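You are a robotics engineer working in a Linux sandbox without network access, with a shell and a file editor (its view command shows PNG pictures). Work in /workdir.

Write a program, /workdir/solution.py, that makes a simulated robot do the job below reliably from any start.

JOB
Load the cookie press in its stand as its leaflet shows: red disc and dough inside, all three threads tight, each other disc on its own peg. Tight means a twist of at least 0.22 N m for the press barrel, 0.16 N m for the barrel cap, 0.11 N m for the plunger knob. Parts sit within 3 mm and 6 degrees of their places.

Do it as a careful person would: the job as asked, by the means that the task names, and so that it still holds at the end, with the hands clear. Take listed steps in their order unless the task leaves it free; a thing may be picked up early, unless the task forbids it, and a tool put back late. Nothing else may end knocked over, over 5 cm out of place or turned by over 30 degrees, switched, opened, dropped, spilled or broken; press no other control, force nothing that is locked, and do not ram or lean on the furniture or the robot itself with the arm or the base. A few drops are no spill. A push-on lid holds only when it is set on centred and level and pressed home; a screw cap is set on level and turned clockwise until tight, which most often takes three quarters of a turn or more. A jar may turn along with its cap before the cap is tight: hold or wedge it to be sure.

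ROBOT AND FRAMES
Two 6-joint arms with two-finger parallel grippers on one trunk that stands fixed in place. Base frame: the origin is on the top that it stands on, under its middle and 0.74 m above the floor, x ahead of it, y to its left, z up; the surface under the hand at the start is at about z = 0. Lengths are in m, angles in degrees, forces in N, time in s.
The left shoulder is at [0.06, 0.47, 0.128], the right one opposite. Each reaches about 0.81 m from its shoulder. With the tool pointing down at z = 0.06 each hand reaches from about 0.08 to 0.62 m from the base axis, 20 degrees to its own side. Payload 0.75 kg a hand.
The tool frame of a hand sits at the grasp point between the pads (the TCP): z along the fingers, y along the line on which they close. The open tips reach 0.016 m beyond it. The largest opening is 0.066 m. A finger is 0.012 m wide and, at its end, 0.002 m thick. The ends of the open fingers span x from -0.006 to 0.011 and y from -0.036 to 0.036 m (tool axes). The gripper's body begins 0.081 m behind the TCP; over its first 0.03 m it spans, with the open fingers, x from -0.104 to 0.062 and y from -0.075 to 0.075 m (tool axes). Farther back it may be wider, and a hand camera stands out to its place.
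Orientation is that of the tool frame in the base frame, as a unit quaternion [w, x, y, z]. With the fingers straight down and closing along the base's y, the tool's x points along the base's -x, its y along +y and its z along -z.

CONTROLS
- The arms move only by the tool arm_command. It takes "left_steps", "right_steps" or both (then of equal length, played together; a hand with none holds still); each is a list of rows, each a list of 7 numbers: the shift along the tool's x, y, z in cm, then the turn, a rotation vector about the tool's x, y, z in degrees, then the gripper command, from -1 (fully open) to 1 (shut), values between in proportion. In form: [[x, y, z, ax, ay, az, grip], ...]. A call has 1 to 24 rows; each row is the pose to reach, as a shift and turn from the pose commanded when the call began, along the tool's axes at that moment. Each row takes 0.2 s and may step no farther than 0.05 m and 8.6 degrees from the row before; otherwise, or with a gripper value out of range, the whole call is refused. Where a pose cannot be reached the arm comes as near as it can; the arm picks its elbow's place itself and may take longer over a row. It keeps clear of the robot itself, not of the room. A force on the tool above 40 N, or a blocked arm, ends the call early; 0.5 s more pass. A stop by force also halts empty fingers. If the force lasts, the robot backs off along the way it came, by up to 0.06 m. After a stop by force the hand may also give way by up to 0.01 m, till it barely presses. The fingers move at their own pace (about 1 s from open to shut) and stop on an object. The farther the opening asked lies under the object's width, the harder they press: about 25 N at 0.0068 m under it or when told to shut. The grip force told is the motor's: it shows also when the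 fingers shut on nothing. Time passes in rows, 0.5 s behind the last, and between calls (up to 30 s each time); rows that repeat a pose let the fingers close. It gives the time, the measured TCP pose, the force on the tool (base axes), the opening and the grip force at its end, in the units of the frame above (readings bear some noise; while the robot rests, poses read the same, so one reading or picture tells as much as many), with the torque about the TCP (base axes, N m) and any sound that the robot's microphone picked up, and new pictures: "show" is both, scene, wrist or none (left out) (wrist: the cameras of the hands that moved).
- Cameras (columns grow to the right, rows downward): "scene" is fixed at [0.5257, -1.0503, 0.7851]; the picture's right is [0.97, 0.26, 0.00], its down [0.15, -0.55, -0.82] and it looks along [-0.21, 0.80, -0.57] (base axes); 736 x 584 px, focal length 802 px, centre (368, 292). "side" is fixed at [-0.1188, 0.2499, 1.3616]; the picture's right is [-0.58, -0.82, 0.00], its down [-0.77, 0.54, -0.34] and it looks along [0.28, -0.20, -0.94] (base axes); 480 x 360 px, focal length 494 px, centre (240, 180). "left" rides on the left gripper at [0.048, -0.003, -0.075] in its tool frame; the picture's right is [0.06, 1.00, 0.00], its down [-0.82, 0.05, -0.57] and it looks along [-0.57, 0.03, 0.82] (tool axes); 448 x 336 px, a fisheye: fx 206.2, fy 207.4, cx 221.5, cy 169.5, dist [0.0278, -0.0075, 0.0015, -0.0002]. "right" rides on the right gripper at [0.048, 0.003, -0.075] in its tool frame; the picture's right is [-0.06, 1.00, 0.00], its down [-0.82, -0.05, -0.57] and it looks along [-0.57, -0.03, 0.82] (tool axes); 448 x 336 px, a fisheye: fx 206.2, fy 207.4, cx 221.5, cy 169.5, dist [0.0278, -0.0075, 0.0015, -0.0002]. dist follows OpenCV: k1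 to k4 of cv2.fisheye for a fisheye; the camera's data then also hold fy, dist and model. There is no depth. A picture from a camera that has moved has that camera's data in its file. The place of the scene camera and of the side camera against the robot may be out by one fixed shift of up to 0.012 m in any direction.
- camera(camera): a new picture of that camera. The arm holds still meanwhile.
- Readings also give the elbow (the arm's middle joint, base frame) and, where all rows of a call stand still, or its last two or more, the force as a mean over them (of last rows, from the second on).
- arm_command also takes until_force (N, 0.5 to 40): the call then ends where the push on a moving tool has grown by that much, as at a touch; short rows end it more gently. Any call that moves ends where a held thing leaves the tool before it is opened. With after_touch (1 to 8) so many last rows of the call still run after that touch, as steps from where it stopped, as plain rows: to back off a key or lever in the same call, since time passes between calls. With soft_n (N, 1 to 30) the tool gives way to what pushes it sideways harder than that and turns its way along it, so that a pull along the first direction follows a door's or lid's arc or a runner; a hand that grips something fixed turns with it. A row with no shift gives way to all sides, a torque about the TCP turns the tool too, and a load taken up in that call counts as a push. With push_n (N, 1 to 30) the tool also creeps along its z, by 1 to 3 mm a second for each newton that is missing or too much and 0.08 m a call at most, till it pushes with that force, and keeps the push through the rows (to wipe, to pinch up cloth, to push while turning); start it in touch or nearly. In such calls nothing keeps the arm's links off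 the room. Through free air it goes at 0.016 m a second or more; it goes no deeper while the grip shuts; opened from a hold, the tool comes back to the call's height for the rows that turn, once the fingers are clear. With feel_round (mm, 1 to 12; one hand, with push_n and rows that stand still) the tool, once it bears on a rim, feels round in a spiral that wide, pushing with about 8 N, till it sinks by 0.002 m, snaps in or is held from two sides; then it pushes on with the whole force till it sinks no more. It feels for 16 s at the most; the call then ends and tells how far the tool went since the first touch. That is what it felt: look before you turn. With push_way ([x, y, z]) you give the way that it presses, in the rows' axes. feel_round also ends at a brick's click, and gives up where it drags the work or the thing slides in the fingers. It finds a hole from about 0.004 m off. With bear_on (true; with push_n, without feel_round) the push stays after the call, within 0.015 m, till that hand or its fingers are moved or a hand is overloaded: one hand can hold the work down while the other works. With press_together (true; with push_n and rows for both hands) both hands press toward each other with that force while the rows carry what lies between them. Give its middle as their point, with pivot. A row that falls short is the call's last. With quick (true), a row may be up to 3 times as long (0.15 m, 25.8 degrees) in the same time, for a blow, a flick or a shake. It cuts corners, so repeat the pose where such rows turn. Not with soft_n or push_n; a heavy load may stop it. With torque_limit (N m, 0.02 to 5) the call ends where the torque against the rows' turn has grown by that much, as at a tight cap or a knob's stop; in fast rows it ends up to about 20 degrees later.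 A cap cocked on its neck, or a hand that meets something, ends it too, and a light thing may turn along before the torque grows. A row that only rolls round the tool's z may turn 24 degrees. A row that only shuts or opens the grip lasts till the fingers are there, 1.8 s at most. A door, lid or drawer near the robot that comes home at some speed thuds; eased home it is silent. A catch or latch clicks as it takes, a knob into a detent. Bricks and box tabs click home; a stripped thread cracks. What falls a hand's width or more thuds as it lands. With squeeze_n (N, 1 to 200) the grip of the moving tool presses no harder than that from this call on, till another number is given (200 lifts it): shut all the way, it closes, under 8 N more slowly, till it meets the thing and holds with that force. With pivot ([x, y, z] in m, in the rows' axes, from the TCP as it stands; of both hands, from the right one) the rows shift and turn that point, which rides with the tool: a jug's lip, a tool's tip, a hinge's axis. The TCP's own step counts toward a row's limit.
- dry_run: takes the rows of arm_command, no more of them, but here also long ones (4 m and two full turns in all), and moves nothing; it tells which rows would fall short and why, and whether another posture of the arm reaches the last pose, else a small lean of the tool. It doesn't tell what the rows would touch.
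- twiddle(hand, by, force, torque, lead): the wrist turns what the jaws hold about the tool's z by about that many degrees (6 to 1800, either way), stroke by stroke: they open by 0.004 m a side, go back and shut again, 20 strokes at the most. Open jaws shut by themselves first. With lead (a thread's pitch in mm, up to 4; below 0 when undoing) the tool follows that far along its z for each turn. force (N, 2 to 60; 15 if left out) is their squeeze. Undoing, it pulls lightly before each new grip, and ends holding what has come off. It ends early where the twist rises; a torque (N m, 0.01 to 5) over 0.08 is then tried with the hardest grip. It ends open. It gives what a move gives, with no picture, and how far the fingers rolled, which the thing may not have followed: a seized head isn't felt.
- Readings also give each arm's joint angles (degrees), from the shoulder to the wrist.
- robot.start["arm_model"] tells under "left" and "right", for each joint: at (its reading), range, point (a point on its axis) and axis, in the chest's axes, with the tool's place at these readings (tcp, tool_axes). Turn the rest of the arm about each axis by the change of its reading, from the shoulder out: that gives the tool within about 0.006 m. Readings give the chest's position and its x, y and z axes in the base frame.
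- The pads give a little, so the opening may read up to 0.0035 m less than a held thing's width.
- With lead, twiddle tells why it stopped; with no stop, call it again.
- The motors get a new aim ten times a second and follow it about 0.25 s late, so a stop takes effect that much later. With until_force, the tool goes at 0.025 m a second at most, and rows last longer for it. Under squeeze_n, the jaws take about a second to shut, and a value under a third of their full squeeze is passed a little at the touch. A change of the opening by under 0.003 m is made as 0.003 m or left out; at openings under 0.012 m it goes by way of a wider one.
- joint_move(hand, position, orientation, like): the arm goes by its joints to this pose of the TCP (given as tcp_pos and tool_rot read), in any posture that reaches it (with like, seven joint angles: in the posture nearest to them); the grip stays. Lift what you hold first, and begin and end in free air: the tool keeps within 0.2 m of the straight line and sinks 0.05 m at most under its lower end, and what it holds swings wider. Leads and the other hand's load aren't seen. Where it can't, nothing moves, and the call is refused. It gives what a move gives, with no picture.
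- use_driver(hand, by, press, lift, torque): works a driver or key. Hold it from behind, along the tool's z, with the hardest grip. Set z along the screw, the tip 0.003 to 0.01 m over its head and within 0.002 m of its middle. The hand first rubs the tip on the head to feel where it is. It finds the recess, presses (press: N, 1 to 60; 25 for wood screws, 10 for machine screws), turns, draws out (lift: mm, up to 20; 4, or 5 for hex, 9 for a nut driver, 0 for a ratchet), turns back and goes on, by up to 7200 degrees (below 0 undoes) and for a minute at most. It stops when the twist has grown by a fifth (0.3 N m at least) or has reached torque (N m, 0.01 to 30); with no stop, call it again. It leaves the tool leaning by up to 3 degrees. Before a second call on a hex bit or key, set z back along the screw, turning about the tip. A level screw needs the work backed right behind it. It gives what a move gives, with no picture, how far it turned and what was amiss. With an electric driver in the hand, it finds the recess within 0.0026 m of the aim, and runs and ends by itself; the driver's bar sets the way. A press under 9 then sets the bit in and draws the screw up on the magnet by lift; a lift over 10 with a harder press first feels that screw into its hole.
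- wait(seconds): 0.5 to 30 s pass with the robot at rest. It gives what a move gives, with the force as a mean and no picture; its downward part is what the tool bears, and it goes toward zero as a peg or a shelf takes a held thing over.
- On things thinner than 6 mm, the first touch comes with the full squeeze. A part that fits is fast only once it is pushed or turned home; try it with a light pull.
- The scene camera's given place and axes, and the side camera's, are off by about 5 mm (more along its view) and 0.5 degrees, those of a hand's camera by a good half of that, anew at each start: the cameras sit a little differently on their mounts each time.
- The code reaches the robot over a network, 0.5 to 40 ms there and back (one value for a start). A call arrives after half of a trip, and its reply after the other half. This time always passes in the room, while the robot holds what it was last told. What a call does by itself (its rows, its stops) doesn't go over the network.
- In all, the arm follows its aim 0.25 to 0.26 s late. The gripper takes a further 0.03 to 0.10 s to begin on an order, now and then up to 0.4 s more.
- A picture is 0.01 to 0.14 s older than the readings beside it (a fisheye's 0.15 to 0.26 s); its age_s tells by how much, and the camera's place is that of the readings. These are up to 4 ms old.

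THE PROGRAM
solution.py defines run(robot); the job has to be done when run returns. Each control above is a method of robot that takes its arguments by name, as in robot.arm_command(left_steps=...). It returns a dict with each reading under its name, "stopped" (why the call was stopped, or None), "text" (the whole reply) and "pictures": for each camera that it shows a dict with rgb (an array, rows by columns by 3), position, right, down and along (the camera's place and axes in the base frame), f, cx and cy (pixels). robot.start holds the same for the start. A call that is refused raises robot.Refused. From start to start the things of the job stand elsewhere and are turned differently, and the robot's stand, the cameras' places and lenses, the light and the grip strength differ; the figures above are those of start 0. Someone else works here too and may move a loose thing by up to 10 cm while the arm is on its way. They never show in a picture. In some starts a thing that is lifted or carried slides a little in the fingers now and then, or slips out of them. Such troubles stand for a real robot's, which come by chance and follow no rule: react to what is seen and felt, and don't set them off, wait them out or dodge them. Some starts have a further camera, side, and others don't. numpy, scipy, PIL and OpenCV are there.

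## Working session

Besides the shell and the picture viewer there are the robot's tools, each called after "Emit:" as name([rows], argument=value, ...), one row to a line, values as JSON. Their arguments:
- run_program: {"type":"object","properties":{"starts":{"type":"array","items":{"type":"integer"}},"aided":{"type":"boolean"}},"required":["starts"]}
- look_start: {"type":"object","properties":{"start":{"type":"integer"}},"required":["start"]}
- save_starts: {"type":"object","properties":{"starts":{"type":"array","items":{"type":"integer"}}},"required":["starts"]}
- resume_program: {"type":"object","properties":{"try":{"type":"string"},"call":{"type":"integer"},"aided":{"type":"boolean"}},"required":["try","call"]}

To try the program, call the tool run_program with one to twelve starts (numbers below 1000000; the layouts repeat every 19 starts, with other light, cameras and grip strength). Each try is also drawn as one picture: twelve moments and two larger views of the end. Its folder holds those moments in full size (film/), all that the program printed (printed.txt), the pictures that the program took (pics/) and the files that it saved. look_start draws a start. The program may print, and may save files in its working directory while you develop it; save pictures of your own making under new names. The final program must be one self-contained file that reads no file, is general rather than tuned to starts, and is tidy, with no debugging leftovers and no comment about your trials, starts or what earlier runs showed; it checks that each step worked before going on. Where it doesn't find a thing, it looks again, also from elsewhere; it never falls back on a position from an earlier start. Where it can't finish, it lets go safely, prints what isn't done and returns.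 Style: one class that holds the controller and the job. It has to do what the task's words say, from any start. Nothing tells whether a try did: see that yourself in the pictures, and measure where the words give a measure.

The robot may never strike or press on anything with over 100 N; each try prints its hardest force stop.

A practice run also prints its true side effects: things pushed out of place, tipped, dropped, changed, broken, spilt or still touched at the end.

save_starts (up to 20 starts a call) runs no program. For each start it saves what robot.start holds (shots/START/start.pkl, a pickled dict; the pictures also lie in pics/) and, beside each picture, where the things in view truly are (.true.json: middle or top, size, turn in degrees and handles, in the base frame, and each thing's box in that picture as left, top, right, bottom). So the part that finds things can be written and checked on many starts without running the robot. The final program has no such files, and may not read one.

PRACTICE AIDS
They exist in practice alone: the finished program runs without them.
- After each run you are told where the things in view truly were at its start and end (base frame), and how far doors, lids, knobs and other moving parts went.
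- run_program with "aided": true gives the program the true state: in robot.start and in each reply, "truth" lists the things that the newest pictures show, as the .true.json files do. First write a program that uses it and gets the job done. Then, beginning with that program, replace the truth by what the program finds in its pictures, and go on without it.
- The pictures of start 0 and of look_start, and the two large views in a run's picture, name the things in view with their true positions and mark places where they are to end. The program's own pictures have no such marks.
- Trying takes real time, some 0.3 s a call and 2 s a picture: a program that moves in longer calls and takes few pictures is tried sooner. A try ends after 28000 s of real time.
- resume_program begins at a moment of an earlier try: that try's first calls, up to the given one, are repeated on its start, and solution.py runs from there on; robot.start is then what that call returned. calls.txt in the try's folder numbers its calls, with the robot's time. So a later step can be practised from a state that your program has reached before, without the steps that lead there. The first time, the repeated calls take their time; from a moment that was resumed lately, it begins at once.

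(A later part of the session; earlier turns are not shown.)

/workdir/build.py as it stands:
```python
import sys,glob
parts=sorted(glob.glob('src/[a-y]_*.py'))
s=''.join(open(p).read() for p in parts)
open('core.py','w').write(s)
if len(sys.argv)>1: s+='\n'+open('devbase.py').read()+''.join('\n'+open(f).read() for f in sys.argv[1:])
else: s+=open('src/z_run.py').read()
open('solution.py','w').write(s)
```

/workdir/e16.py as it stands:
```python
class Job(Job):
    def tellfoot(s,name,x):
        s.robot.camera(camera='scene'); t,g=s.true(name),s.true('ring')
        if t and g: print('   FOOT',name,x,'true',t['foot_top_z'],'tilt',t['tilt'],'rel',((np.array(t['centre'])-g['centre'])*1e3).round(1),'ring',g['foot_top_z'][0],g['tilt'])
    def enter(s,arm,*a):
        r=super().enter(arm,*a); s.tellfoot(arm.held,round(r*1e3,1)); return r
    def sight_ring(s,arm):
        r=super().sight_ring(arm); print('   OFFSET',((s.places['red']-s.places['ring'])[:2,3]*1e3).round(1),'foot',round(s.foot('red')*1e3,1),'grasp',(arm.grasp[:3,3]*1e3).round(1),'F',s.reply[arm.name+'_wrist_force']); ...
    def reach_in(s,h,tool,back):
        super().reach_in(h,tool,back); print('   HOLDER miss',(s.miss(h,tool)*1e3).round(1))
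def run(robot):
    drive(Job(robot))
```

```bash
cd /workdir && cat src/e_hands.py src/e_hands2.py
```

```text
    # ------------------------------------------------------------ choosing grasps

    def stance(self, arm, frame, grasp, rise, ignore, gap=OPENING):
        """The best tool pose for holding a part at `frame`, with a free way up by `rise`, and its cost.

        On the drainer, fingers that close along its rails would land on them.
        """
        rails = self.rails * (abs(frame[2, 3] - DRAINER_TOP) < 0.003)
        best = SimpleNamespace(cost=np.inf)
        for spin in np.arange(0, 360, 15) * DEG:
            tool = frame @ on_table(0, 0, spin) @ inverse(grasp)
            path = [self.solve(arm, shifted(tool, z * UP)) for z in (0, rise / 2, rise)]
            if abs(tool[2, 1]) > 0.2 or any(q is None for q in path):
                continue
            q = np.array(path)
            cost = (0.8 * np.abs(q[:, 3]).max() + 0.25 * np.abs(q[:, 5]).max() + 6 * max(abs(rails @ tool[:2, 1]) - 0.55, 0)
                    + 6 * max(25 * DEG - np.abs(q[:, 4]).min(), 0) + 2 * max(30 * DEG - q[:, 2].min(), 0))
            if cost < best.cost and np.ptp(q, axis=0).max() < 50 * DEG:
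                room = self.clearance(arm, path, ignore, gap, landing=True).min()
                cost += 150 * max(0.015 - room, 0) if room > 0.001 else np.inf
                if cost < best.cost:
                    best = SimpleNamespace(cost=cost, tool=tool, spin=spin, q=path[0], room=room)
        return best

    def home(self, name, z):
        """A part's upright pose over its place, with its foot at the height `z`."""
        receiver = PARTS[name].receiver
        if receiver == "stand":
            return self.stand @ on_table(*PEGS.get(name, (WELL_X, 0)), z=z)
        return on_table(*self.places[receiver][:2, 3], z=z + self.stand[2, 3])

    @staticmethod
    def clear_height(name):
        """The height at which a part's foot is well clear of all that it goes into or over."""
        return PARTS["knob" if name == "cap" else name].rim + 0.025

    def home_stance(self, arm, name, grasp, ignore=()):
        part = PARTS[name]
        rise = self.clear_height(name) - part.release
        beneath = [name] if name in PEGS else [name, *self.placed]
        return self.stance(arm, self.home(name, part.release), grasp, rise, [*beneath, *ignore], part.opening)

    def choose_grasp(self, name, frame, homeward=True):
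        """The arm and grasp that best take a part from `frame` and, if `homeward`, bring it to its place."""
        part = PARTS[name]
        leans = {"barrel": (75, 65, -75), "knob": (30, 20, 40)}.get(name, (0, 15, 30, 45, -20, 58))
        frames = [frame, frame @ END_FOR_END] if name == "barrel" and not self.barrel_end_known else [frame]
        ignore = [name, "arm", *self.placed] if self.on_stand(frame) else [name, "arm"]
        best = SimpleNamespace(cost=np.inf)
        for arm, (rank, lean), frame in product(self.arms, enumerate(leans), frames):
            grasp = grasp_frame(part.grip, lean * DEG)
            pick = self.stance(arm, frame, grasp, self.headroom(name, frame) + 0.035, ignore)
            cost = 0.4 * rank + pick.cost
            if cost < best.cost and homeward:
                cost += self.home_stance(arm, name, grasp, ["arm"]).cost
            if cost < best.cost:
                best = SimpleNamespace(cost=cost, arm=arm, grasp=grasp, frame=frame, tool=pick.tool)
        return best

    @staticmethod
    def on_tray(frame):
        return bool(0.002 < frame[2, 3] < 0.016)

    def on_stand(self, frame):
        return (np.abs(apply(inverse(self.stand), frame[:3, 3])[:2]) < STAND_HALF).all()

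    @staticmethod
    def headroom(name, frame):
        """How far over its grasp the fingertips are clear of a part."""
        part = PARTS[name]
        return (part.radius if tilt(frame) > 45 * DEG else part.height - part.grip) + 0.012

    # ------------------------------------------------------------ taking and putting

    def close_in(self, arm, name, tool, heights):
        """Come down toward a grasp, following the part by eye. Returns the tool's pose for the grasp, or None."""
        for height in heights:
            for _ in range(4):
                self.settle(arm, shifted(tool, height * UP), 0.0015)
                seen = self.sight(self.look(arm), name, NEAR)
                if seen is None:
                    return None
                corrected = seen @ inverse(self.places[name]) @ tool
                moved, tool, self.places[name] = length((corrected - tool)[:3, 3]), corrected, seen
                if moved < 0.004:
                    break
        return tool

    def take(self, name):
        """Pick a part up, if possible in a grasp that can bring it to its place. Returns the arm."""
        for _ in range(5):
            plan = self.choose_grasp(name, self.places[name])
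            if np.isinf(plan.cost):
                plan = self.choose_grasp(name, self.places[name], homeward=False)
            if np.isinf(plan.cost):
                raise Trouble(f"no hand can get at the {name} part")
            arm, self.places[name] = plan.arm, plan.frame
            if self.on_tray(plan.frame):
                self.trays.append(plan.frame[:3, 3])
            low = self.headroom(name, plan.frame)
            self.park(self.other(arm))
            self.set_fingers(arm, OPENING)
            self.travel(arm, self.solve(arm, shifted(plan.tool, (low + 0.035) * UP)))
            tool = self.close_in(arm, name, plan.tool, (low + 0.035, low))
            if tool is not None and self.grasp(arm, name, tool, low):
                return arm
            self.search(arm, name)
        raise Trouble(f"the {name} part could not be picked up")

    def grasp(self, arm, name, tool, low):
        """Go down round a part, shut the fingers and lift; False if they don't hold it."""
        part = PARTS[name]
        self.settle(arm, shifted(tool, low * UP))
        if self.sink(arm, tool) < 0.004:
            self.set_fingers(arm, 0, DOUGH_SQUEEZE if name == "dough" else 200)
            if abs(arm.gap - part.width + 0.001) < 0.004:
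                arm.held, arm.grasp = name, inverse(self.tool(arm)) @ self.places[name]
                arm.grasp[1, 3] -= apply(arm.grasp, part.grip * UP)[1]
            else:
                self.set_fingers(arm, OPENING)
        self.glide(arm, shifted(tool, (low + 0.035) * UP), 0.01, free=False)
        return arm.held is not None

    def release(self, arm):
        name, arm.held = arm.held, None
        self.set_fingers(arm, PARTS[name].opening)
        self.lift(arm, self.headroom(name, self.places[name]) + (0.045 if name == "cap" else 0.015))

    def free_spots(self, name):
        """Points of the table with room for a part, the nearest to the well first."""
        spots = table_grid(0.03, 0, np.array([[0.1, -0.3], [0.52, 0.4]])).reshape(-1, 3)
        rooms = [length(np.maximum(np.abs(apply(inverse(self.stand), spots)[:, :2]) - STAND_HALF, 0)),
                 -apply(inverse(self.leaflet), spots)[:, 0], length(spots) - 0.06]
        rooms += [length((spots - arm.shoulder)[:, :2]) - 0.12 for arm in self.arms]
        trays = self.trays + [frame[:3, 3] for frame in self.places.values() if self.on_tray(frame)]
        rooms += [length((spots - tray)[:, :2]) - 0.06 for tray in trays]
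        rooms += [length((spots - middle(other, frame))[:, :2]) - self.extent(other)
                  for other, frame in self.places.items() if other != name]
        spots = spots[np.min(rooms, axis=0) > self.extent(name) + 0.025]
        return spots[np.argsort(length(spots - self.home("ring", 0)[:3, 3]))]

    @staticmethod
    def extent(name):
        part = PARTS[name]
        return np.hypot(part.radius, part.height / 2) if name == "barrel" else part.radius

    def set_down(self, arm):
        """Put the held part on a free spot of the table from which a hand can bring it to its place."""
        name, arm.held = arm.held, None
        rest, yaws = (resting_poses(name)[0][0], np.arange(0, 360, 45) * DEG) if name == "barrel" else (pose(), (0,))
        rise, best, tool = self.headroom(name, rest) + 0.035, np.inf, None
        for rank, spot in enumerate(self.free_spots(name)[::2]):
            for yaw in yaws:
                frame = on_table(*spot[:2], yaw) @ rest
                stance = self.stance(arm, frame, arm.grasp, rise, [name, "arm"])
                if stance.cost < best and (cost := stance.cost + min(self.choose_grasp(name, frame).cost, 50)) < best:
                    best, tool = cost, stance.tool
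            if best < 2 + 0.3 * rank:
                break
        arm.held = name
        if tool is None:
            raise Trouble(f"there is no room to put the {name} part down")
        self.travel(arm, self.solve(arm, shifted(tool, rise * UP)))
        self.settle(arm, shifted(tool, 0.01 * UP), 0.003)
        self.sink(arm, shifted(tool, -0.001 * UP), 0.003)
        self.release(arm)
        self.places[name] = tool @ arm.grasp

    def lift(self, arm, rise):
        q = self.joints(arm)
        path = self.straight(arm, q, shifted(self.tool(arm), rise * UP), 0.01)
        self.follow(arm, path or [self.raised(arm, q, z) for z in np.linspace(0, rise, 6)[1:]], free=False)

    def carrying(self, arm, frame, yaw):
        """The tool's pose that has the held part upright at `frame`, with the hand's heading `yaw`."""
        tool = pose(frame[:3, 3]) @ inverse(arm.grasp)
        return about(frame[:3, 3], (yaw + np.pi / 2 - heading(tool[:3, 1])) * UP) @ tool

    def ease(self, arm, tool, depth):
        """Enter a close fit edge first: dip one edge past the rim, slide till it bears, and come upright.

        `tool` has the held part upright with its foot at the rim. The barrel goes in with its far edge first.
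        """
        name, foot = arm.held, apply(tool, arm.grasp[:3, 3])
        (lean, back, dip), outward = EASING[name], -1 if name == "cap" else 1
        keys = [(lean, -back, 0.004), (lean, -back, -0.7 * dip), (lean, 0.0015, -dip),
                (0, 0.0015, -min(dip, depth)), (0, 0.0005, -depth)]
        keys = np.vstack([keys[:1]] + [np.linspace(a, b, 5)[1:] for a, b in zip(keys, keys[1:])])
        options = []
        for share, way in product((1, 0.65), np.cross(tool[:3, 1], UP) * [[1], [-1]]):
            poses = [shifted(about(foot + PARTS[name].radius * way, share * angle * np.cross(UP, way)) @ tool,
                             outward * slide * way + z * UP) for angle, slide, z in keys]
            path = [self.solve(arm, each, self.joints(arm), bend=0.5 * LEAST_BEND) for each in poses]
            if all(q is not None for q in path):
                room = self.clearance(arm, path[8:9], [name, *self.placed], landing=True)[0]
                leading = way @ tool[:3, 2] if name == "barrel" else 0
                options.append((min(room, 0.02) + 0.01 * path[0][2] + 0.1 * (share + leading), poses, path))
        if not options:
            return self.sink(arm, shifted(tool, -depth * UP), 0.002)
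        _, poses, path = max(options, key=lambda option: option[0])
        self.settle(arm, poses[0], 0.001, point=arm.grasp[:3, 3])
        self.follow(arm, path[1:], free=False)
        return self.sink(arm, poses[-1], 0.002)

    def sight_ring(self, arm):
        """Measure the ring past the held red disc in the last picture. Returns how far the disc is beside its axis."""
        with suppress(Trouble):
            self.sight_placed(self.without(arm.view, ["red"]), "ring")
        return length((self.places["red"] - self.places["ring"])[:2, 3])

    def centre_disc(self, arm, yaw):
        """Bring the red disc into the middle of the ring's mouth by eye; False if it stays aside.

        The fingers don't fit into the ring beside it, so it has to sink the rest of the way without touching the rim.
        """
        self.sight_ring(arm)
        for attempt in range(6):
            tool = self.carrying(arm, self.home("red", PARTS["red"].rim - 0.002), yaw)
            self.settle(arm, shifted(tool, 0.006 * UP), 0.0005, point=arm.grasp[:3, 3])
            self.glide(arm, tool, 0.002, free=False)
            self.sight_held(arm)
            if self.sight_ring(arm) < 0.0008 + 0.0001 * attempt:
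                return True
        return False

    def enter(self, arm, yaw, offset, rim, floor, eased):
        """Lower the held part from over `rim` toward `floor`. Returns the height at which its foot then shows."""
        name = arm.held
        self.settle(arm, self.carrying(arm, self.home(name, rim + 0.012), yaw), 0.004)
        self.sight_held(arm)
        if self.stand_has_moved(arm):
            return np.inf
        if name == "red":
            return self.foot(name) if self.centre_disc(arm, yaw) else np.inf
        if name == "knob":
            self.sight_rod(arm)
        tool = shifted(self.carrying(arm, self.home(name, rim), yaw), offset)
        if eased:
            self.ease(arm, tool, rim - floor)
        else:
            self.settle(arm, shifted(tool, 0.005 * UP), point=arm.grasp[:3, 3])
            self.sink(arm, shifted(tool, (floor - rim) * UP), 0.002)
        self.sight_held(arm)
        return self.foot(name)

    def foot(self, name):
        """The height of a part's foot over the table under the stand."""
        return self.places[name][2, 3] - self.stand[2, 3]

    def barrel_has_caught(self, arm):
        """Only one end of the barrel is caught by the ring's thread; the other hand's camera sees how deep it is."""
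        watcher = self.other(arm)
        view = self.view_stand(watcher, np.array([WELL_X, 0, 0.06]), (30, 15, 45, 0))
        self.park(watcher)
        past = hide(view, apply(shifted(self.places["barrel"], 0.012 * UP), hull_points("barrel")))
        aside = length(self.sight_placed(past, "ring") - self.places["barrel"][:2, 3])
        caught, sunk, rim = PARTS["barrel"].seat, THREADS["barrel"].seat, PARTS["barrel"].rim
        seen = best_supported(fit([view], part_shape("barrel"), self.home("barrel", z), (4e-4, 4e-4, 0.004, 0.03, 0.03, 1e-4), (2.5, 2.5))
                              for z in (caught, sunk, rim))
        foot = seen.pose[2, 3] - self.stand[2, 3]
        if aside > 0.008 or foot > rim - 0.002 or not shows("barrel", seen):
            raise Trouble("the barrel is not in the ring")
        return foot > (caught + 2 * sunk) / 3

    def knob_has_caught(self, arm):
        """Raised and moved from side to side, a knob that has caught its thread takes the rod along."""
        tool, rod = self.tool(arm), []
        for aside in (0, 0.004, -0.004, 0):
            self.glide(arm, shifted(tool, 0.016 * UP + aside * tool[:3, 1]), 0.004, free=False)
            if aside:
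                self.look(arm)
                rod.append(self.sight_rod(arm))
        caught = length(rod[0] - rod[1]) > 0.0012
        if caught:
            self.places["plunger"][:3, 3] = np.mean(rod, axis=0)
            self.sink(arm, tool, 0.004)
        return caught

    def insert(self, arm):
        """Bring the held part to its place and let it go."""
        name, yaw = arm.held, None
        part = PARTS[name]
        floor = THREADS[name].seat - 0.003 if name == "barrel" else max(part.release - 0.001, part.rim - 0.012)
        step = 0.0012 if name == "knob" else 0.0015
        for ahead, aside in ((0, 0), (0, 0), (1, 0), (-1, 0), (0, 1), (0, -1), (2, 0), (-2, 0), (1, 1), (-1, -1), (1, -1), (-1, 1)):
            if yaw is None:
                self.sight_held(arm)
                yaw = self.aim_at_home(arm)
                above = self.carrying(arm, self.home(name, self.clear_height(name)), yaw)
                self.travel(arm, self.solve(arm, above, bend=0.5 * LEAST_BEND))
            offset = turn_z(yaw) @ (ahead, aside, 0) * step
            foot = self.enter(arm, yaw, offset, ROD_ENTRY, ROD_ENTRY - 0.016, False) if name == "cap" else 0
            if foot < ROD_ENTRY - 0.012:
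                foot = self.enter(arm, yaw, offset, part.rim, floor, name in EASING)
            if foot < part.inside and (name != "knob" or self.knob_has_caught(arm)):
                break
            self.lift(arm, self.clear_height(name) - self.places[name][2, 3])
            if np.isinf(foot) or name != "knob":
                yaw = None
        else:
            raise Trouble(f"the {name} part does not go into its place")
        if name == "barrel" and not self.barrel_has_caught(arm):
            self.lift(arm, 0.04)
            arm.grasp, self.barrel_end_known = arm.grasp @ END_FOR_END, True
            raise Trouble("the barrel's thread did not catch, so its other end goes down")
        self.sink(arm, shifted(self.tool(arm), min(self.home(name, part.release)[2, 3] - self.places[name][2, 3], 0) * UP))
        self.release(arm)

    def aim_at_home(self, arm):
        """Measure what is to receive the held part, and return the heading that the hand is to have there."""
        name = arm.held
        part = PARTS[name]
        stance = self.home_stance(arm, name, arm.grasp)
        if not np.isinf(stance.cost):
            point = np.array([*PEGS.get(name, (WELL_X, 0)), min(part.rim, 0.12)])
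            view = self.view_stand(arm, point, (0, 15, 30, 45), heading(stance.tool[:3, 1]) - np.pi / 2)
            if name == "knob":
                self.places["plunger"][:2, 3] = self.sight_placed(view, "cap")
                self.sight_rod(arm)
            elif name == "barrel":
                # A ring that has left the well hangs on the barrel's thread, and goes back with it.
                self.places["ring"] = self.home("ring", PARTS["ring"].seat)
                with suppress(Trouble):
                    self.sight_placed(view, "ring")
            elif part.receiver != "stand":
                self.sight_placed(view, part.receiver)
            stance = self.home_stance(arm, name, arm.grasp)
        if np.isinf(stance.cost):
            raise Trouble(f"the {arm.name} hand cannot bring the {name} part to its place")
        return heading(stance.tool[:3, 1]) - np.pi / 2
```

```bash
cd /workdir && cat src/d_see.py src/d_see2.py
```

```text
    # ------------------------------------------------------------ seeing

    def look(self, arm):
        """A picture from a hand's camera, taken at rest."""
        self.note(self.robot.wait(seconds=0.5))
        picture = self.robot.camera(camera=arm.name)["pictures"][arm.name]
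        axes = Rotation.from_matrix(np.c_[picture["right"], picture["down"], picture["along"]]).as_matrix()
        view = SimpleNamespace(
            arm=arm, read=arm.read, rgb=picture["rgb"], margin=3 if arm.calibrated else 9,
            seat=inverse(self.forward(arm, arm.read)) @ pose(picture["position"], axes),
            focal=np.array([picture["f"], picture["fy"]]), centre=np.array([picture["cx"], picture["cy"]]),
            lens=np.r_[picture["dist"][::-1], 1.0])
        view.pose = self.camera_pose(view, arm.offsets, arm.mount)
        view.tool = self.tool(arm)
        view.free = open_pixels(view, view.tool, arm.gap)
        view.rgb = balanced(view.rgb, view.free)
        arm.view = view
        return view

    def camera_pose(self, view, offsets, mount):
        return self.forward(view.arm, view.read + offsets) @ view.seat @ nudge(mount)

    def viewpoint(self, arm, target, axes, distance, sight=(-0.27, 0, 0.96)):
        """A clear posture with these tool axes that has a point along `sight` from the camera, or None."""
        q = self.solve(arm, pose(target - axes @ (CAMERA + distance * np.array(sight)), axes))
        return q if q is not None and abs(q[4]) > 15 * DEG and self.clearance(arm, [q])[0] > 0.025 else None

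    def overlook(self, arm, target, distances, pitches=(0, 15, 30, 45, -20), yaw=None):
        """A picture of a point, taken past the fingers and past what they hold."""
        yaw = self.bearing(arm, target) if yaw is None else yaw
        sights = [(-0.1, 0.56, 0.82), (-0.1, -0.56, 0.82)] if arm.held else [(-0.27, 0, 0.96)]
        for aside, pitch, distance, sight in product((0, 30, -30, 60, -60), pitches, distances, sights):
            q = self.viewpoint(arm, target, pointing(yaw + aside * DEG, pitch * DEG), distance, sight)
            if q is not None:
                self.travel(arm, q)
                arm.view = self.without(self.look(arm), [arm.held] if arm.held else [])
                return arm.view
        raise Trouble(f"the {arm.name} camera has no view of {target.round(2)}")

    def without(self, view, names):
        for name in names:
            view = hide(view, apply(self.places[name], hull_points(name)))
        return view

    def bearing(self, arm, point):
        return heading(point[:2] - arm.shoulder[:2])

    def sight_stand(self, view, guess=None):
        """The stand's pose as one picture shows it, or None."""
        if guess is None:
            guess = stand_guess(view)
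            guesses, reaches = [guess, guess @ on_table(0, 0, np.pi)], (14, 10, 6, 4, 2.5, 2.5)
        else:
            guesses, reaches = [guess], (10, 6, 4, 2.5, 2.5)
        fits = [fit([view], stand_shape, each, [0.02] * 3 + [0.08] * 3, reaches) for each in guesses]
        best = best_supported(fits)
        return best if best.support > 85 and best.share > 0.72 else None

    def adjust(self, sightings):
        """Fit joint offsets, camera mounts and the stand's place to its sightings; returns how far each is off."""
        stand = self.stand
        spread = np.r_[np.tile(np.r_[np.array([1, 1, 1.5, 3, 3, 3]) * DEG, 0.002, 0.002, 0.003, [0.4 * DEG] * 3], 2), 1, 1, 1]

        def errors(x):
            frame = on_table(*x[24:26]) @ stand @ on_table(0, 0, x[26])
            rows = []
            for view, seen, weight in sightings:
                own = x[:12] if view.arm is self.arms[0] else x[12:24]
                measured = self.camera_pose(view, own[:6], own[6:]) @ seen
                error = weight @ np.r_[frame[:3, 3] - measured[:3, 3], as_nudge(frame @ inverse(measured))[3:]]
                rows.append(error / (1 + error @ error / 30) ** 0.25)
            return np.r_[np.concatenate(rows), x / spread]

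        start = np.r_[np.concatenate([np.r_[arm.offsets, arm.mount] for arm in self.arms]), 0, 0, 0]
        result = least_squares(errors, start, x_scale=np.minimum(spread, 0.01), max_nfev=12)
        for arm, own in zip(self.arms, result.x[:24].reshape(2, 12)):
            arm.offsets, arm.mount = own[:6], own[6:]
        self.stand = on_table(*result.x[24:26]) @ stand @ on_table(0, 0, result.x[26])
        return np.array([length((self.camera_pose(view, view.arm.offsets, view.arm.mount) @ seen - self.stand)[:2, 3])
                         for view, seen, _ in sightings])

    def record(self, view, sighting):
        """What `adjust` needs of a sighting: the stand in the camera's frame and the weight of that."""
        floor = np.diag([0.00015] * 3 + [0.05 * DEG] * 3) ** 2
        spread = np.linalg.inv(sighting.information + np.eye(6)) + floor
        return view, inverse(view.pose) @ sighting.pose, np.linalg.cholesky(np.linalg.inv(spread)).T

    def find_stand(self, arm):
        """Look over the table from one place after another till the stand shows whole."""
        targets = [np.array([x, y * arm.side, 0]) for x, y in ((0.27, 0), (0.25, 0.12), (0.35, 0), (0.17, 0), (0.3, -0.1), (0.3, 0.25))]
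        if self.stand is not None:
            targets.insert(0, self.stand[:3, 3])
        for target in targets:
            for _ in range(2):
                postures = [self.viewpoint(arm, target, pointing(self.bearing(arm, target), pitch * DEG), distance)
                            for pitch in (0, 10, 20, 30) for distance in (0.3, 0.26, 0.34)]
                postures = [q for q in postures if q is not None]
                if not postures:
                    break
                self.travel(arm, postures[0])
                view = self.look(arm)
                sighting = self.sight_stand(view)
                if sighting:
                    return view, sighting
                target = stand_guess(view)[:3, 3]
        raise Trouble("the stand is not to be seen")

    def show_stand(self, arm, sightings):
        """Show a hand's camera the stand from many sides; False if the stand has moved meanwhile."""
        for spin, pitch, lean in ((0, 10, 25), (60, 30, 10), (115, 5, 0), (60, 0, -15), (0, 40, 0), (0, -8, 0),
                                  (-60, 0, 15), (-115, 5, 0), (-60, 30, -10), (0, 10, -25)):
            target = apply(self.stand, STAND_TOP * UP)
            postures = [self.viewpoint(arm, target, turn_z(self.bearing(arm, target)) @ turn((lean * DEG, 0, 0))
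                                       @ pointing(0, (pitch + more) * DEG) @ turn_z(spin * DEG), distance)
                        for more in (0, 8, 16, 24) for distance in (0.23, 0.26, 0.3)]
            postures = [q for q in postures if q is not None]
            if postures:
                self.travel(arm, postures[0])
                view = self.look(arm)
                sighting = self.sight_stand(view, self.stand) or self.sight_stand(view)
                if sighting:
                    sightings.append(self.record(view, sighting))
                    if self.adjust(sightings).max() > 0.012:
                        return False
        return sum(view.arm is arm for view, _, _ in sightings) > 5

    def calibrate(self):
        """Learn how the readings are off. The first arm also looks last, to be sure that the stand kept still."""
        for _ in range(5):
            sightings = []
            for turn_number, arm in enumerate(self.arms + self.arms[:1]):
                self.park(self.other(arm))
                view, sighting = self.find_stand(arm)
                if not sightings:
                    self.stand = on_table(*sighting.pose[:2, 3], heading(sighting.pose[:, 0]))
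                sightings.append(self.record(view, sighting))
                misfits = self.adjust(sightings)
                if turn_number == 2 and misfits[-1] < 0.002 and np.sort(misfits)[-3] < 0.002:
                    return
                if turn_number == 2 or not self.show_stand(arm, sightings):
                    break
                arm.calibrated = True
        raise Trouble("the arms could not be calibrated")

    # ------------------------------------------------------------ finding and measuring things

    def survey(self, shift=0.0):
        """Look over the whole table and find the leaflet and every loose part."""
        views = []
        for arm in self.arms:
            self.park(self.other(arm))
            for x, y in ((0.56, 0), (0.5, 0.1), (0.5, 0.3), (0.3, 0.3), (0.3, 0.1), (0.1, 0.1), (0.1, 0.28)):
                with suppress(Trouble):
                    target = np.array([x + shift, (y + shift) * arm.side, 0])
                    views.append(self.overlook(arm, target, (0.32, 0.36), (0, 10, 20, 30, 40, 50, -20, -30)))
        if self.leaflet is None:
            guesses = likely_poses(views, leaflet_shape, pose(), np.arange(-14, 15, 2) * DEG, LEAFLET_AREA, 0.004)
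            fits = [fit(views, leaflet_shape, guess, (0.01, 0.02, 1e-4, 1e-4, 1e-4, 0.05)) for _, guess in guesses]
            self.leaflet = best_supported(fits).pose
        loose = [name for name in PARTS if name not in self.placed and all(arm.held != name for arm in self.arms)]
        missing = [name for name in loose if not self.spot(views, name)]
        discs = [frame[:2, 3] for name, frame in self.places.items() if name != "dough" and self.on_tray(frame)]
        if len(discs) > 1:
            self.rails = np.linalg.svd(discs - np.mean(discs, axis=0))[2][0]
        return missing

    def spot(self, views, name, bounds=TABLE):
        """Search pictures for a loose part and note its place; False if it isn't there."""
        across, up = np.meshgrid(np.linspace(-1, 1, 9), np.linspace(0, 1, 7))
        sheet = np.stack([up * LEAFLET_DEPTH, across * LEAFLET_HALF_WIDTH, up * LEAFLET_HEIGHT], axis=-1).reshape(-1, 3)
        views = [self.without(hide(view, apply(self.leaflet, sheet)), self.placed) for view in views]
        shape, best, place = part_shape(name), 0.65, None
        for rank, (rest, yaws) in enumerate(resting_poses(name)):
            for score, guess in likely_poses(views, shape, rest, yaws, bounds, count=8):
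                centre = middle(name, guess)
                rim = circle(0.028, min(centre[2], 0.015), None, centre=centre[:2], count=12).points
                showing = [view for view in views if sample(view.free, project(view, rim)[None]).mean() > 0.8]
                fits = [fit([view], shape, guess, AFAR, (4, 2.5, 2.5), pose(centre))
                        for view in sorted(showing, key=lambda view: length(view.pose[:3, 3] - centre))[:3]]
                if fits:
                    scatter = length(np.std([each.pose[:3, 3] for each in fits], axis=0))
                    merit = np.mean([each.share for each in fits]) + 0.3 * score - 15 * scatter - 0.05 * rank
                    if merit > best:
                        best, place = merit, best_supported(fits).pose
        if place is None:
            return False
        if name == "barrel" and place[:3, 2] @ self.places.get(name, place)[:3, 2] < 0:
            place = place @ END_FOR_END
        self.places[name] = place
        self.lost.discard(name)
        return True

    def search(self, arm, name):
        """Find a part that isn't where it was: first near there, then all over the table."""
        with suppress(Trouble, KeyError):
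            centre = middle(name, self.places[name]) * (1, 1, 0)
            views = [self.look(arm), self.overlook(arm, centre, (0.3, 0.26, 0.34))]
            if self.spot(views, name, centre[:2] + [[-0.16], [0.16]]):
                return
        if all(name in self.survey(shift) for shift in (0.0, 0.05, -0.05)):
            raise Trouble(f"the {name} part is not to be seen")

    def fit_part(self, view, name, doubt):
        return best_supported(fit([view], part_shape(name), self.places[name], doubt, reaches)
                              for reaches in ((5, 2.5, 2.5), (14, 8, 4, 2.5, 2.5)))

    def sight(self, view, name, doubt):
        """A part's pose as a picture shows it, or None if it isn't near its place."""
        seen = self.fit_part(view, name, doubt)
        return seen.pose if shows(name, seen) else None

    def sight_held(self, arm):
        """Measure how the held part sits between the pads, where it may have slid or turned."""
        view = self.look(arm)
        shape = held_dough_shape(arm.grasp[1, :3], arm.gap) if arm.held == "dough" else part_shape(arm.held)
        pads, grasp = view.tool @ pose(PAD), pose(-PAD) @ arm.grasp
        fits = [fit([view], shape, pads @ grasp, GRIPPED, (6, 3, 2.5), pads)]
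        if fits[0].share < 0.85:
            slides = 0.005 * np.array([(0, 0, 0), (1, 0, 0), (-1, 0, 0), (0, 0, 1), (0, 0, -1), (0, 0, 2)])
            fits += [fit([view], shape, pads @ pose(slide, turn_y(angle * DEG)) @ grasp, GRIPPED, (8, 4, 2.5), pads)
                     for slide, angle in product(slides, (0, -12, 12, -24, 24))]
        changes = [as_nudge(inverse(pads) @ each.pose @ inverse(grasp)) for each in fits]
        best = fits[np.argmax([each.share - 8 * length(x[:3]) - 0.25 * length(x[3:]) for each, x in zip(fits, changes)])]
        if shows(arm.held, best):
            arm.grasp, self.places[arm.held] = inverse(view.tool) @ best.pose, best.pose

    def sight_rod(self, arm):
        """Measure the plunger's rod across the line of sight of the last picture, and return its place."""
        view, frame = self.without(arm.view, [arm.held]), self.places["plunger"]
        pivot = on_table(*frame[:2, 3], heading(frame[:3, 3] - view.pose[:3, 3]))
        seen = fit([view], rod_shape, frame, (1e-4, 0.003, 1e-4, 1e-4, 1e-4, 1e-4), (9, 5, 2.5, 2.5), pivot)
        if seen.support > 3:
            self.places["plunger"] = seen.pose
        return self.places["plunger"][:3, 3].copy()

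    def fit_stand(self, view):
        view, level = self.without(view, self.placed), on_table(*self.stand[:2, 3], heading(self.stand[:, 0]))
        return best_supported(fit([view], stand_shape, level, STANDING, reaches) for reaches in ((3, 2.5, 2.5), (8, 4, 2.5, 2.5)))

    def stand_has_moved(self, arm):
        """Whether the last picture, taken past a held part, shows that the stand isn't at its place."""
        seen = self.fit_stand(self.without(arm.view, [arm.held]))
        return seen.visible > 20 and (seen.share < 0.4 or length((seen.pose - self.stand)[:2, 3]) > 0.008)

    def track_stand(self, view):
        """Update the place of the stand and of all that is on it; False if it isn't near its place."""
        seen = self.fit_stand(view)
        if seen.share < 0.65 or seen.support < 15:
            return False
        self.move_stand(seen.pose)
        return True

    def move_stand(self, frame):
        stand = on_table(*frame[:2, 3], heading(frame[:, 0]), frame[2, 3])
        for name in self.placed:
            self.places[name] = stand @ inverse(self.stand) @ self.places[name]
        self.stand = stand

    def search_stand(self, arm):
        """Look from farther off for a stand that has been moved, with all that is on it."""
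        before = self.stand
        for shift in 0.08 * np.array([(0, 0, 0), (1, 0, 0), (-1, 0, 0), (0, 1, 0), (0, -1, 0)]):
            with suppress(Trouble):
                view = self.overlook(arm, before[:3, 3] + shift, (0.33, 0.3, 0.27), (0, 10, 20, 30, 40))
                guess, best, found = stand_guess(view), 0.65, before
                for each in (guess, guess @ on_table(0, 0, np.pi)):
                    self.move_stand(each)
                    seen = self.fit_stand(view)
                    merit = seen.share + 0.05 * each[:3, 0] @ before[:3, 0]
                    if seen.support > 35 and merit > best:
                        best, found = merit, seen.pose
                self.move_stand(found)
                if found is not before:
                    return
        raise Trouble("the stand is not to be seen")

    def view_stand(self, arm, point, pitches, yaw=None):
        """A close picture of a point of the stand's frame, wherever the stand may have got to."""
        for distance in (0.17, 0.2, 0.23):
            view = self.overlook(arm, apply(self.stand, point), distance + np.array([0, 0.03, 0.07, 0.11]), pitches, yaw)
            if self.track_stand(view):
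                return view
            self.search_stand(arm)
        raise Trouble("the stand does not keep its place")

    def sight_placed(self, view, name):
        """Measure a part that is in the stand, and return the middle of its top."""
        seen = self.sight(view, name, SEATED)
        if seen is None:
            raise Trouble(f"the {name} part is not in its place")
        self.places[name][:2, 3] = apply(seen, PARTS[name].height * UP)[:2]
        return self.places[name][:2, 3].copy()

    def is_seated(self, arm, name):
        """Look whether a part sits in its place, in doubt from a second side. If it lies near it instead, that is noted."""
        part = PARTS[name]
        seat = THREADS[name].seat if name in self.tight else part.seat
        point = np.array([*PEGS.get(name, (WELL_X, 0)), seat + part.height / 2])
        for aside in (0, 50 * DEG * arm.side):
            view = self.view_stand(arm, point, (30, 15, 45, 0), self.bearing(arm, apply(self.stand, point)) + aside)
            self.places[name] = self.home(name, seat)
            if self.shows_seated(view, name):
                return True
        return False

    def shows_seated(self, view, name):
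        """The red disc may still hang aslant: the barrel's rim presses it down, or else cannot reach its own seat."""
        frame = self.places[name]
        if name == "red":
            return tint(view, "red", shifted(frame, PARTS[name].height * UP), 0.019) > 0.5
        if name == "dough":
            return tint(view, "red", frame, 0.019) < 0.16 and tint(view, "wood", shifted(frame, PARTS[name].height * UP), 0.01) > 0.15
        upright, cocked = (self.fit_part(view, name, doubt) for doubt in (UPRIGHT, COCKED))
        seen = upright if upright.support > 0.85 * cocked.support else cocked
        if not shows(name, seen):
            return False
        error = (seen.pose - frame)[:3, 3]
        play = 0.0035 if name in ("ring", "barrel") else 0.006
        lowest = -0.0025 if name == "barrel" and name not in self.tight else -0.0045
        highest = 0.0025 if name in self.tight else 0.0045
        if length(error[:2]) < play and lowest < error[2] < highest and tilt(seen.pose) < 5 * DEG:
            return True
        self.places[name] = seen.pose
        return False
```

```bash
cd /workdir && python3 build.py x2.py e16.py && python3 -m py_compile solution.py && cat t75.py && grep -h OFFSET runs/075_start42/log.txt runs/075_start38/log.txt runs/075_start40/log.txt
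```

```text
import re,glob,sys
for f in sorted(glob.glob(f'runs/{sys.argv[1]}_*/log.txt')):
    L=open(f).read().split('\n')
    for name,base in(('barrel','ring'),('cap','barrel'),('knob','plunger')):
        try: i=max(k for k,l in enumerate(L) if f'checkpoint {name} ' in l)
        except ValueError: continue
        y=lambda l,n:int(re.search(n+r' \[[^\]]*\] z\d+ t\d+ y(-?\d+)',l).group(1))
        k0,p0=y(L[i-1],name),y(L[i-1],base); tot=0; out=[]
        for l in L[i+1:]:
            if 'checkpoint' in l: break
            if '] stroke' in l:
                s=int(re.search(r'stroke (-?\d+)',l).group(1)); k,p=y(l,name),y(l,base)
                dk=(k0-k+20)%360-20; dp=(p0-p+20)%360-20; tot+=dk-dp; k0,p0=k,p; out.append(f'{tot}({dp})')
        print(f[9:16],name,' '.join(out[-5:]))
   OFFSET [ 0.5 -1.7] foot 52.3 grasp [ 6.6 -0.5 17.5] F [3.2, 7.1, 1.0]
   OFFSET [0.6 0.9] foot 40.6 grasp [ 6.4 -0.5 18.3] F [-1.3, -4.6, 3.6]
   OFFSET [0.  0.4] foot 40.8 grasp [ 6.4 -0.4 18.1] F [1.6, 2.0, 3.0]
   OFFSET [-0.3 -1.4] foot 54.1 grasp [ 5.2 -1.  18.1] F [0.8, 0.5, 1.3]
   OFFSET [-0.1  1.7] foot 40.0 grasp [ 5.1 -0.6 18.3] F [0.8, 1.4, 3.5]
   OFFSET [ 1.  -0.9] foot 40.3 grasp [ 5.  -0.6 18.1] F [-0.4, -1.9, 5.3]
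   OFFSET [0.5 0.8] foot 39.6 grasp [ 4.5 -0.7 18.7] F [0.1, -0.6, 4.7]
   OFFSET [ 0.6 -1.5] foot 40.6 grasp [ 5.  -0.6 18.2] F [-0.5, -0.5, 0.9]
   OFFSET [0.3 0.4] foot 40.0 grasp [ 4.6 -0.8 18.7] F [1.5, -0.7, 7.4]
   OFFSET [-1.5 -0.6] foot 54.7 grasp [ 4.9 -0.7 18.2] F [0.7, 0.7, 0.8]
   OFFSET [1.3 1.7] foot 43.3 grasp [ 4.9 -0.6 18.3] F [0.0, -0.3, 8.1]
   OFFSET [ 0.8 -0.7] foot 42.9 grasp [ 4.6 -0.7 18.7] F [-0.7, -0.4, 5.7]
   OFFSET [1.6 1.9] foot 42.3 grasp [ 4.9 -0.8 18.7] F [-0.3, 0.8, 9.9]
   OFFSET [0.1 1.8] foot 40.0 grasp [ 4.7 -0.9 18.4] F [-0.3, 0.3, 2.5]
   OFFSET [0.8 1.5] foot 39.9 grasp [ 4.6 -0.8 18.5] F [0.7, 1.0, 4.6]
   OFFSET [0.8 0.8] foot 39.8 grasp [ 4.9 -0.4 18.7] F [0.8, 1.0, 6.5]
```

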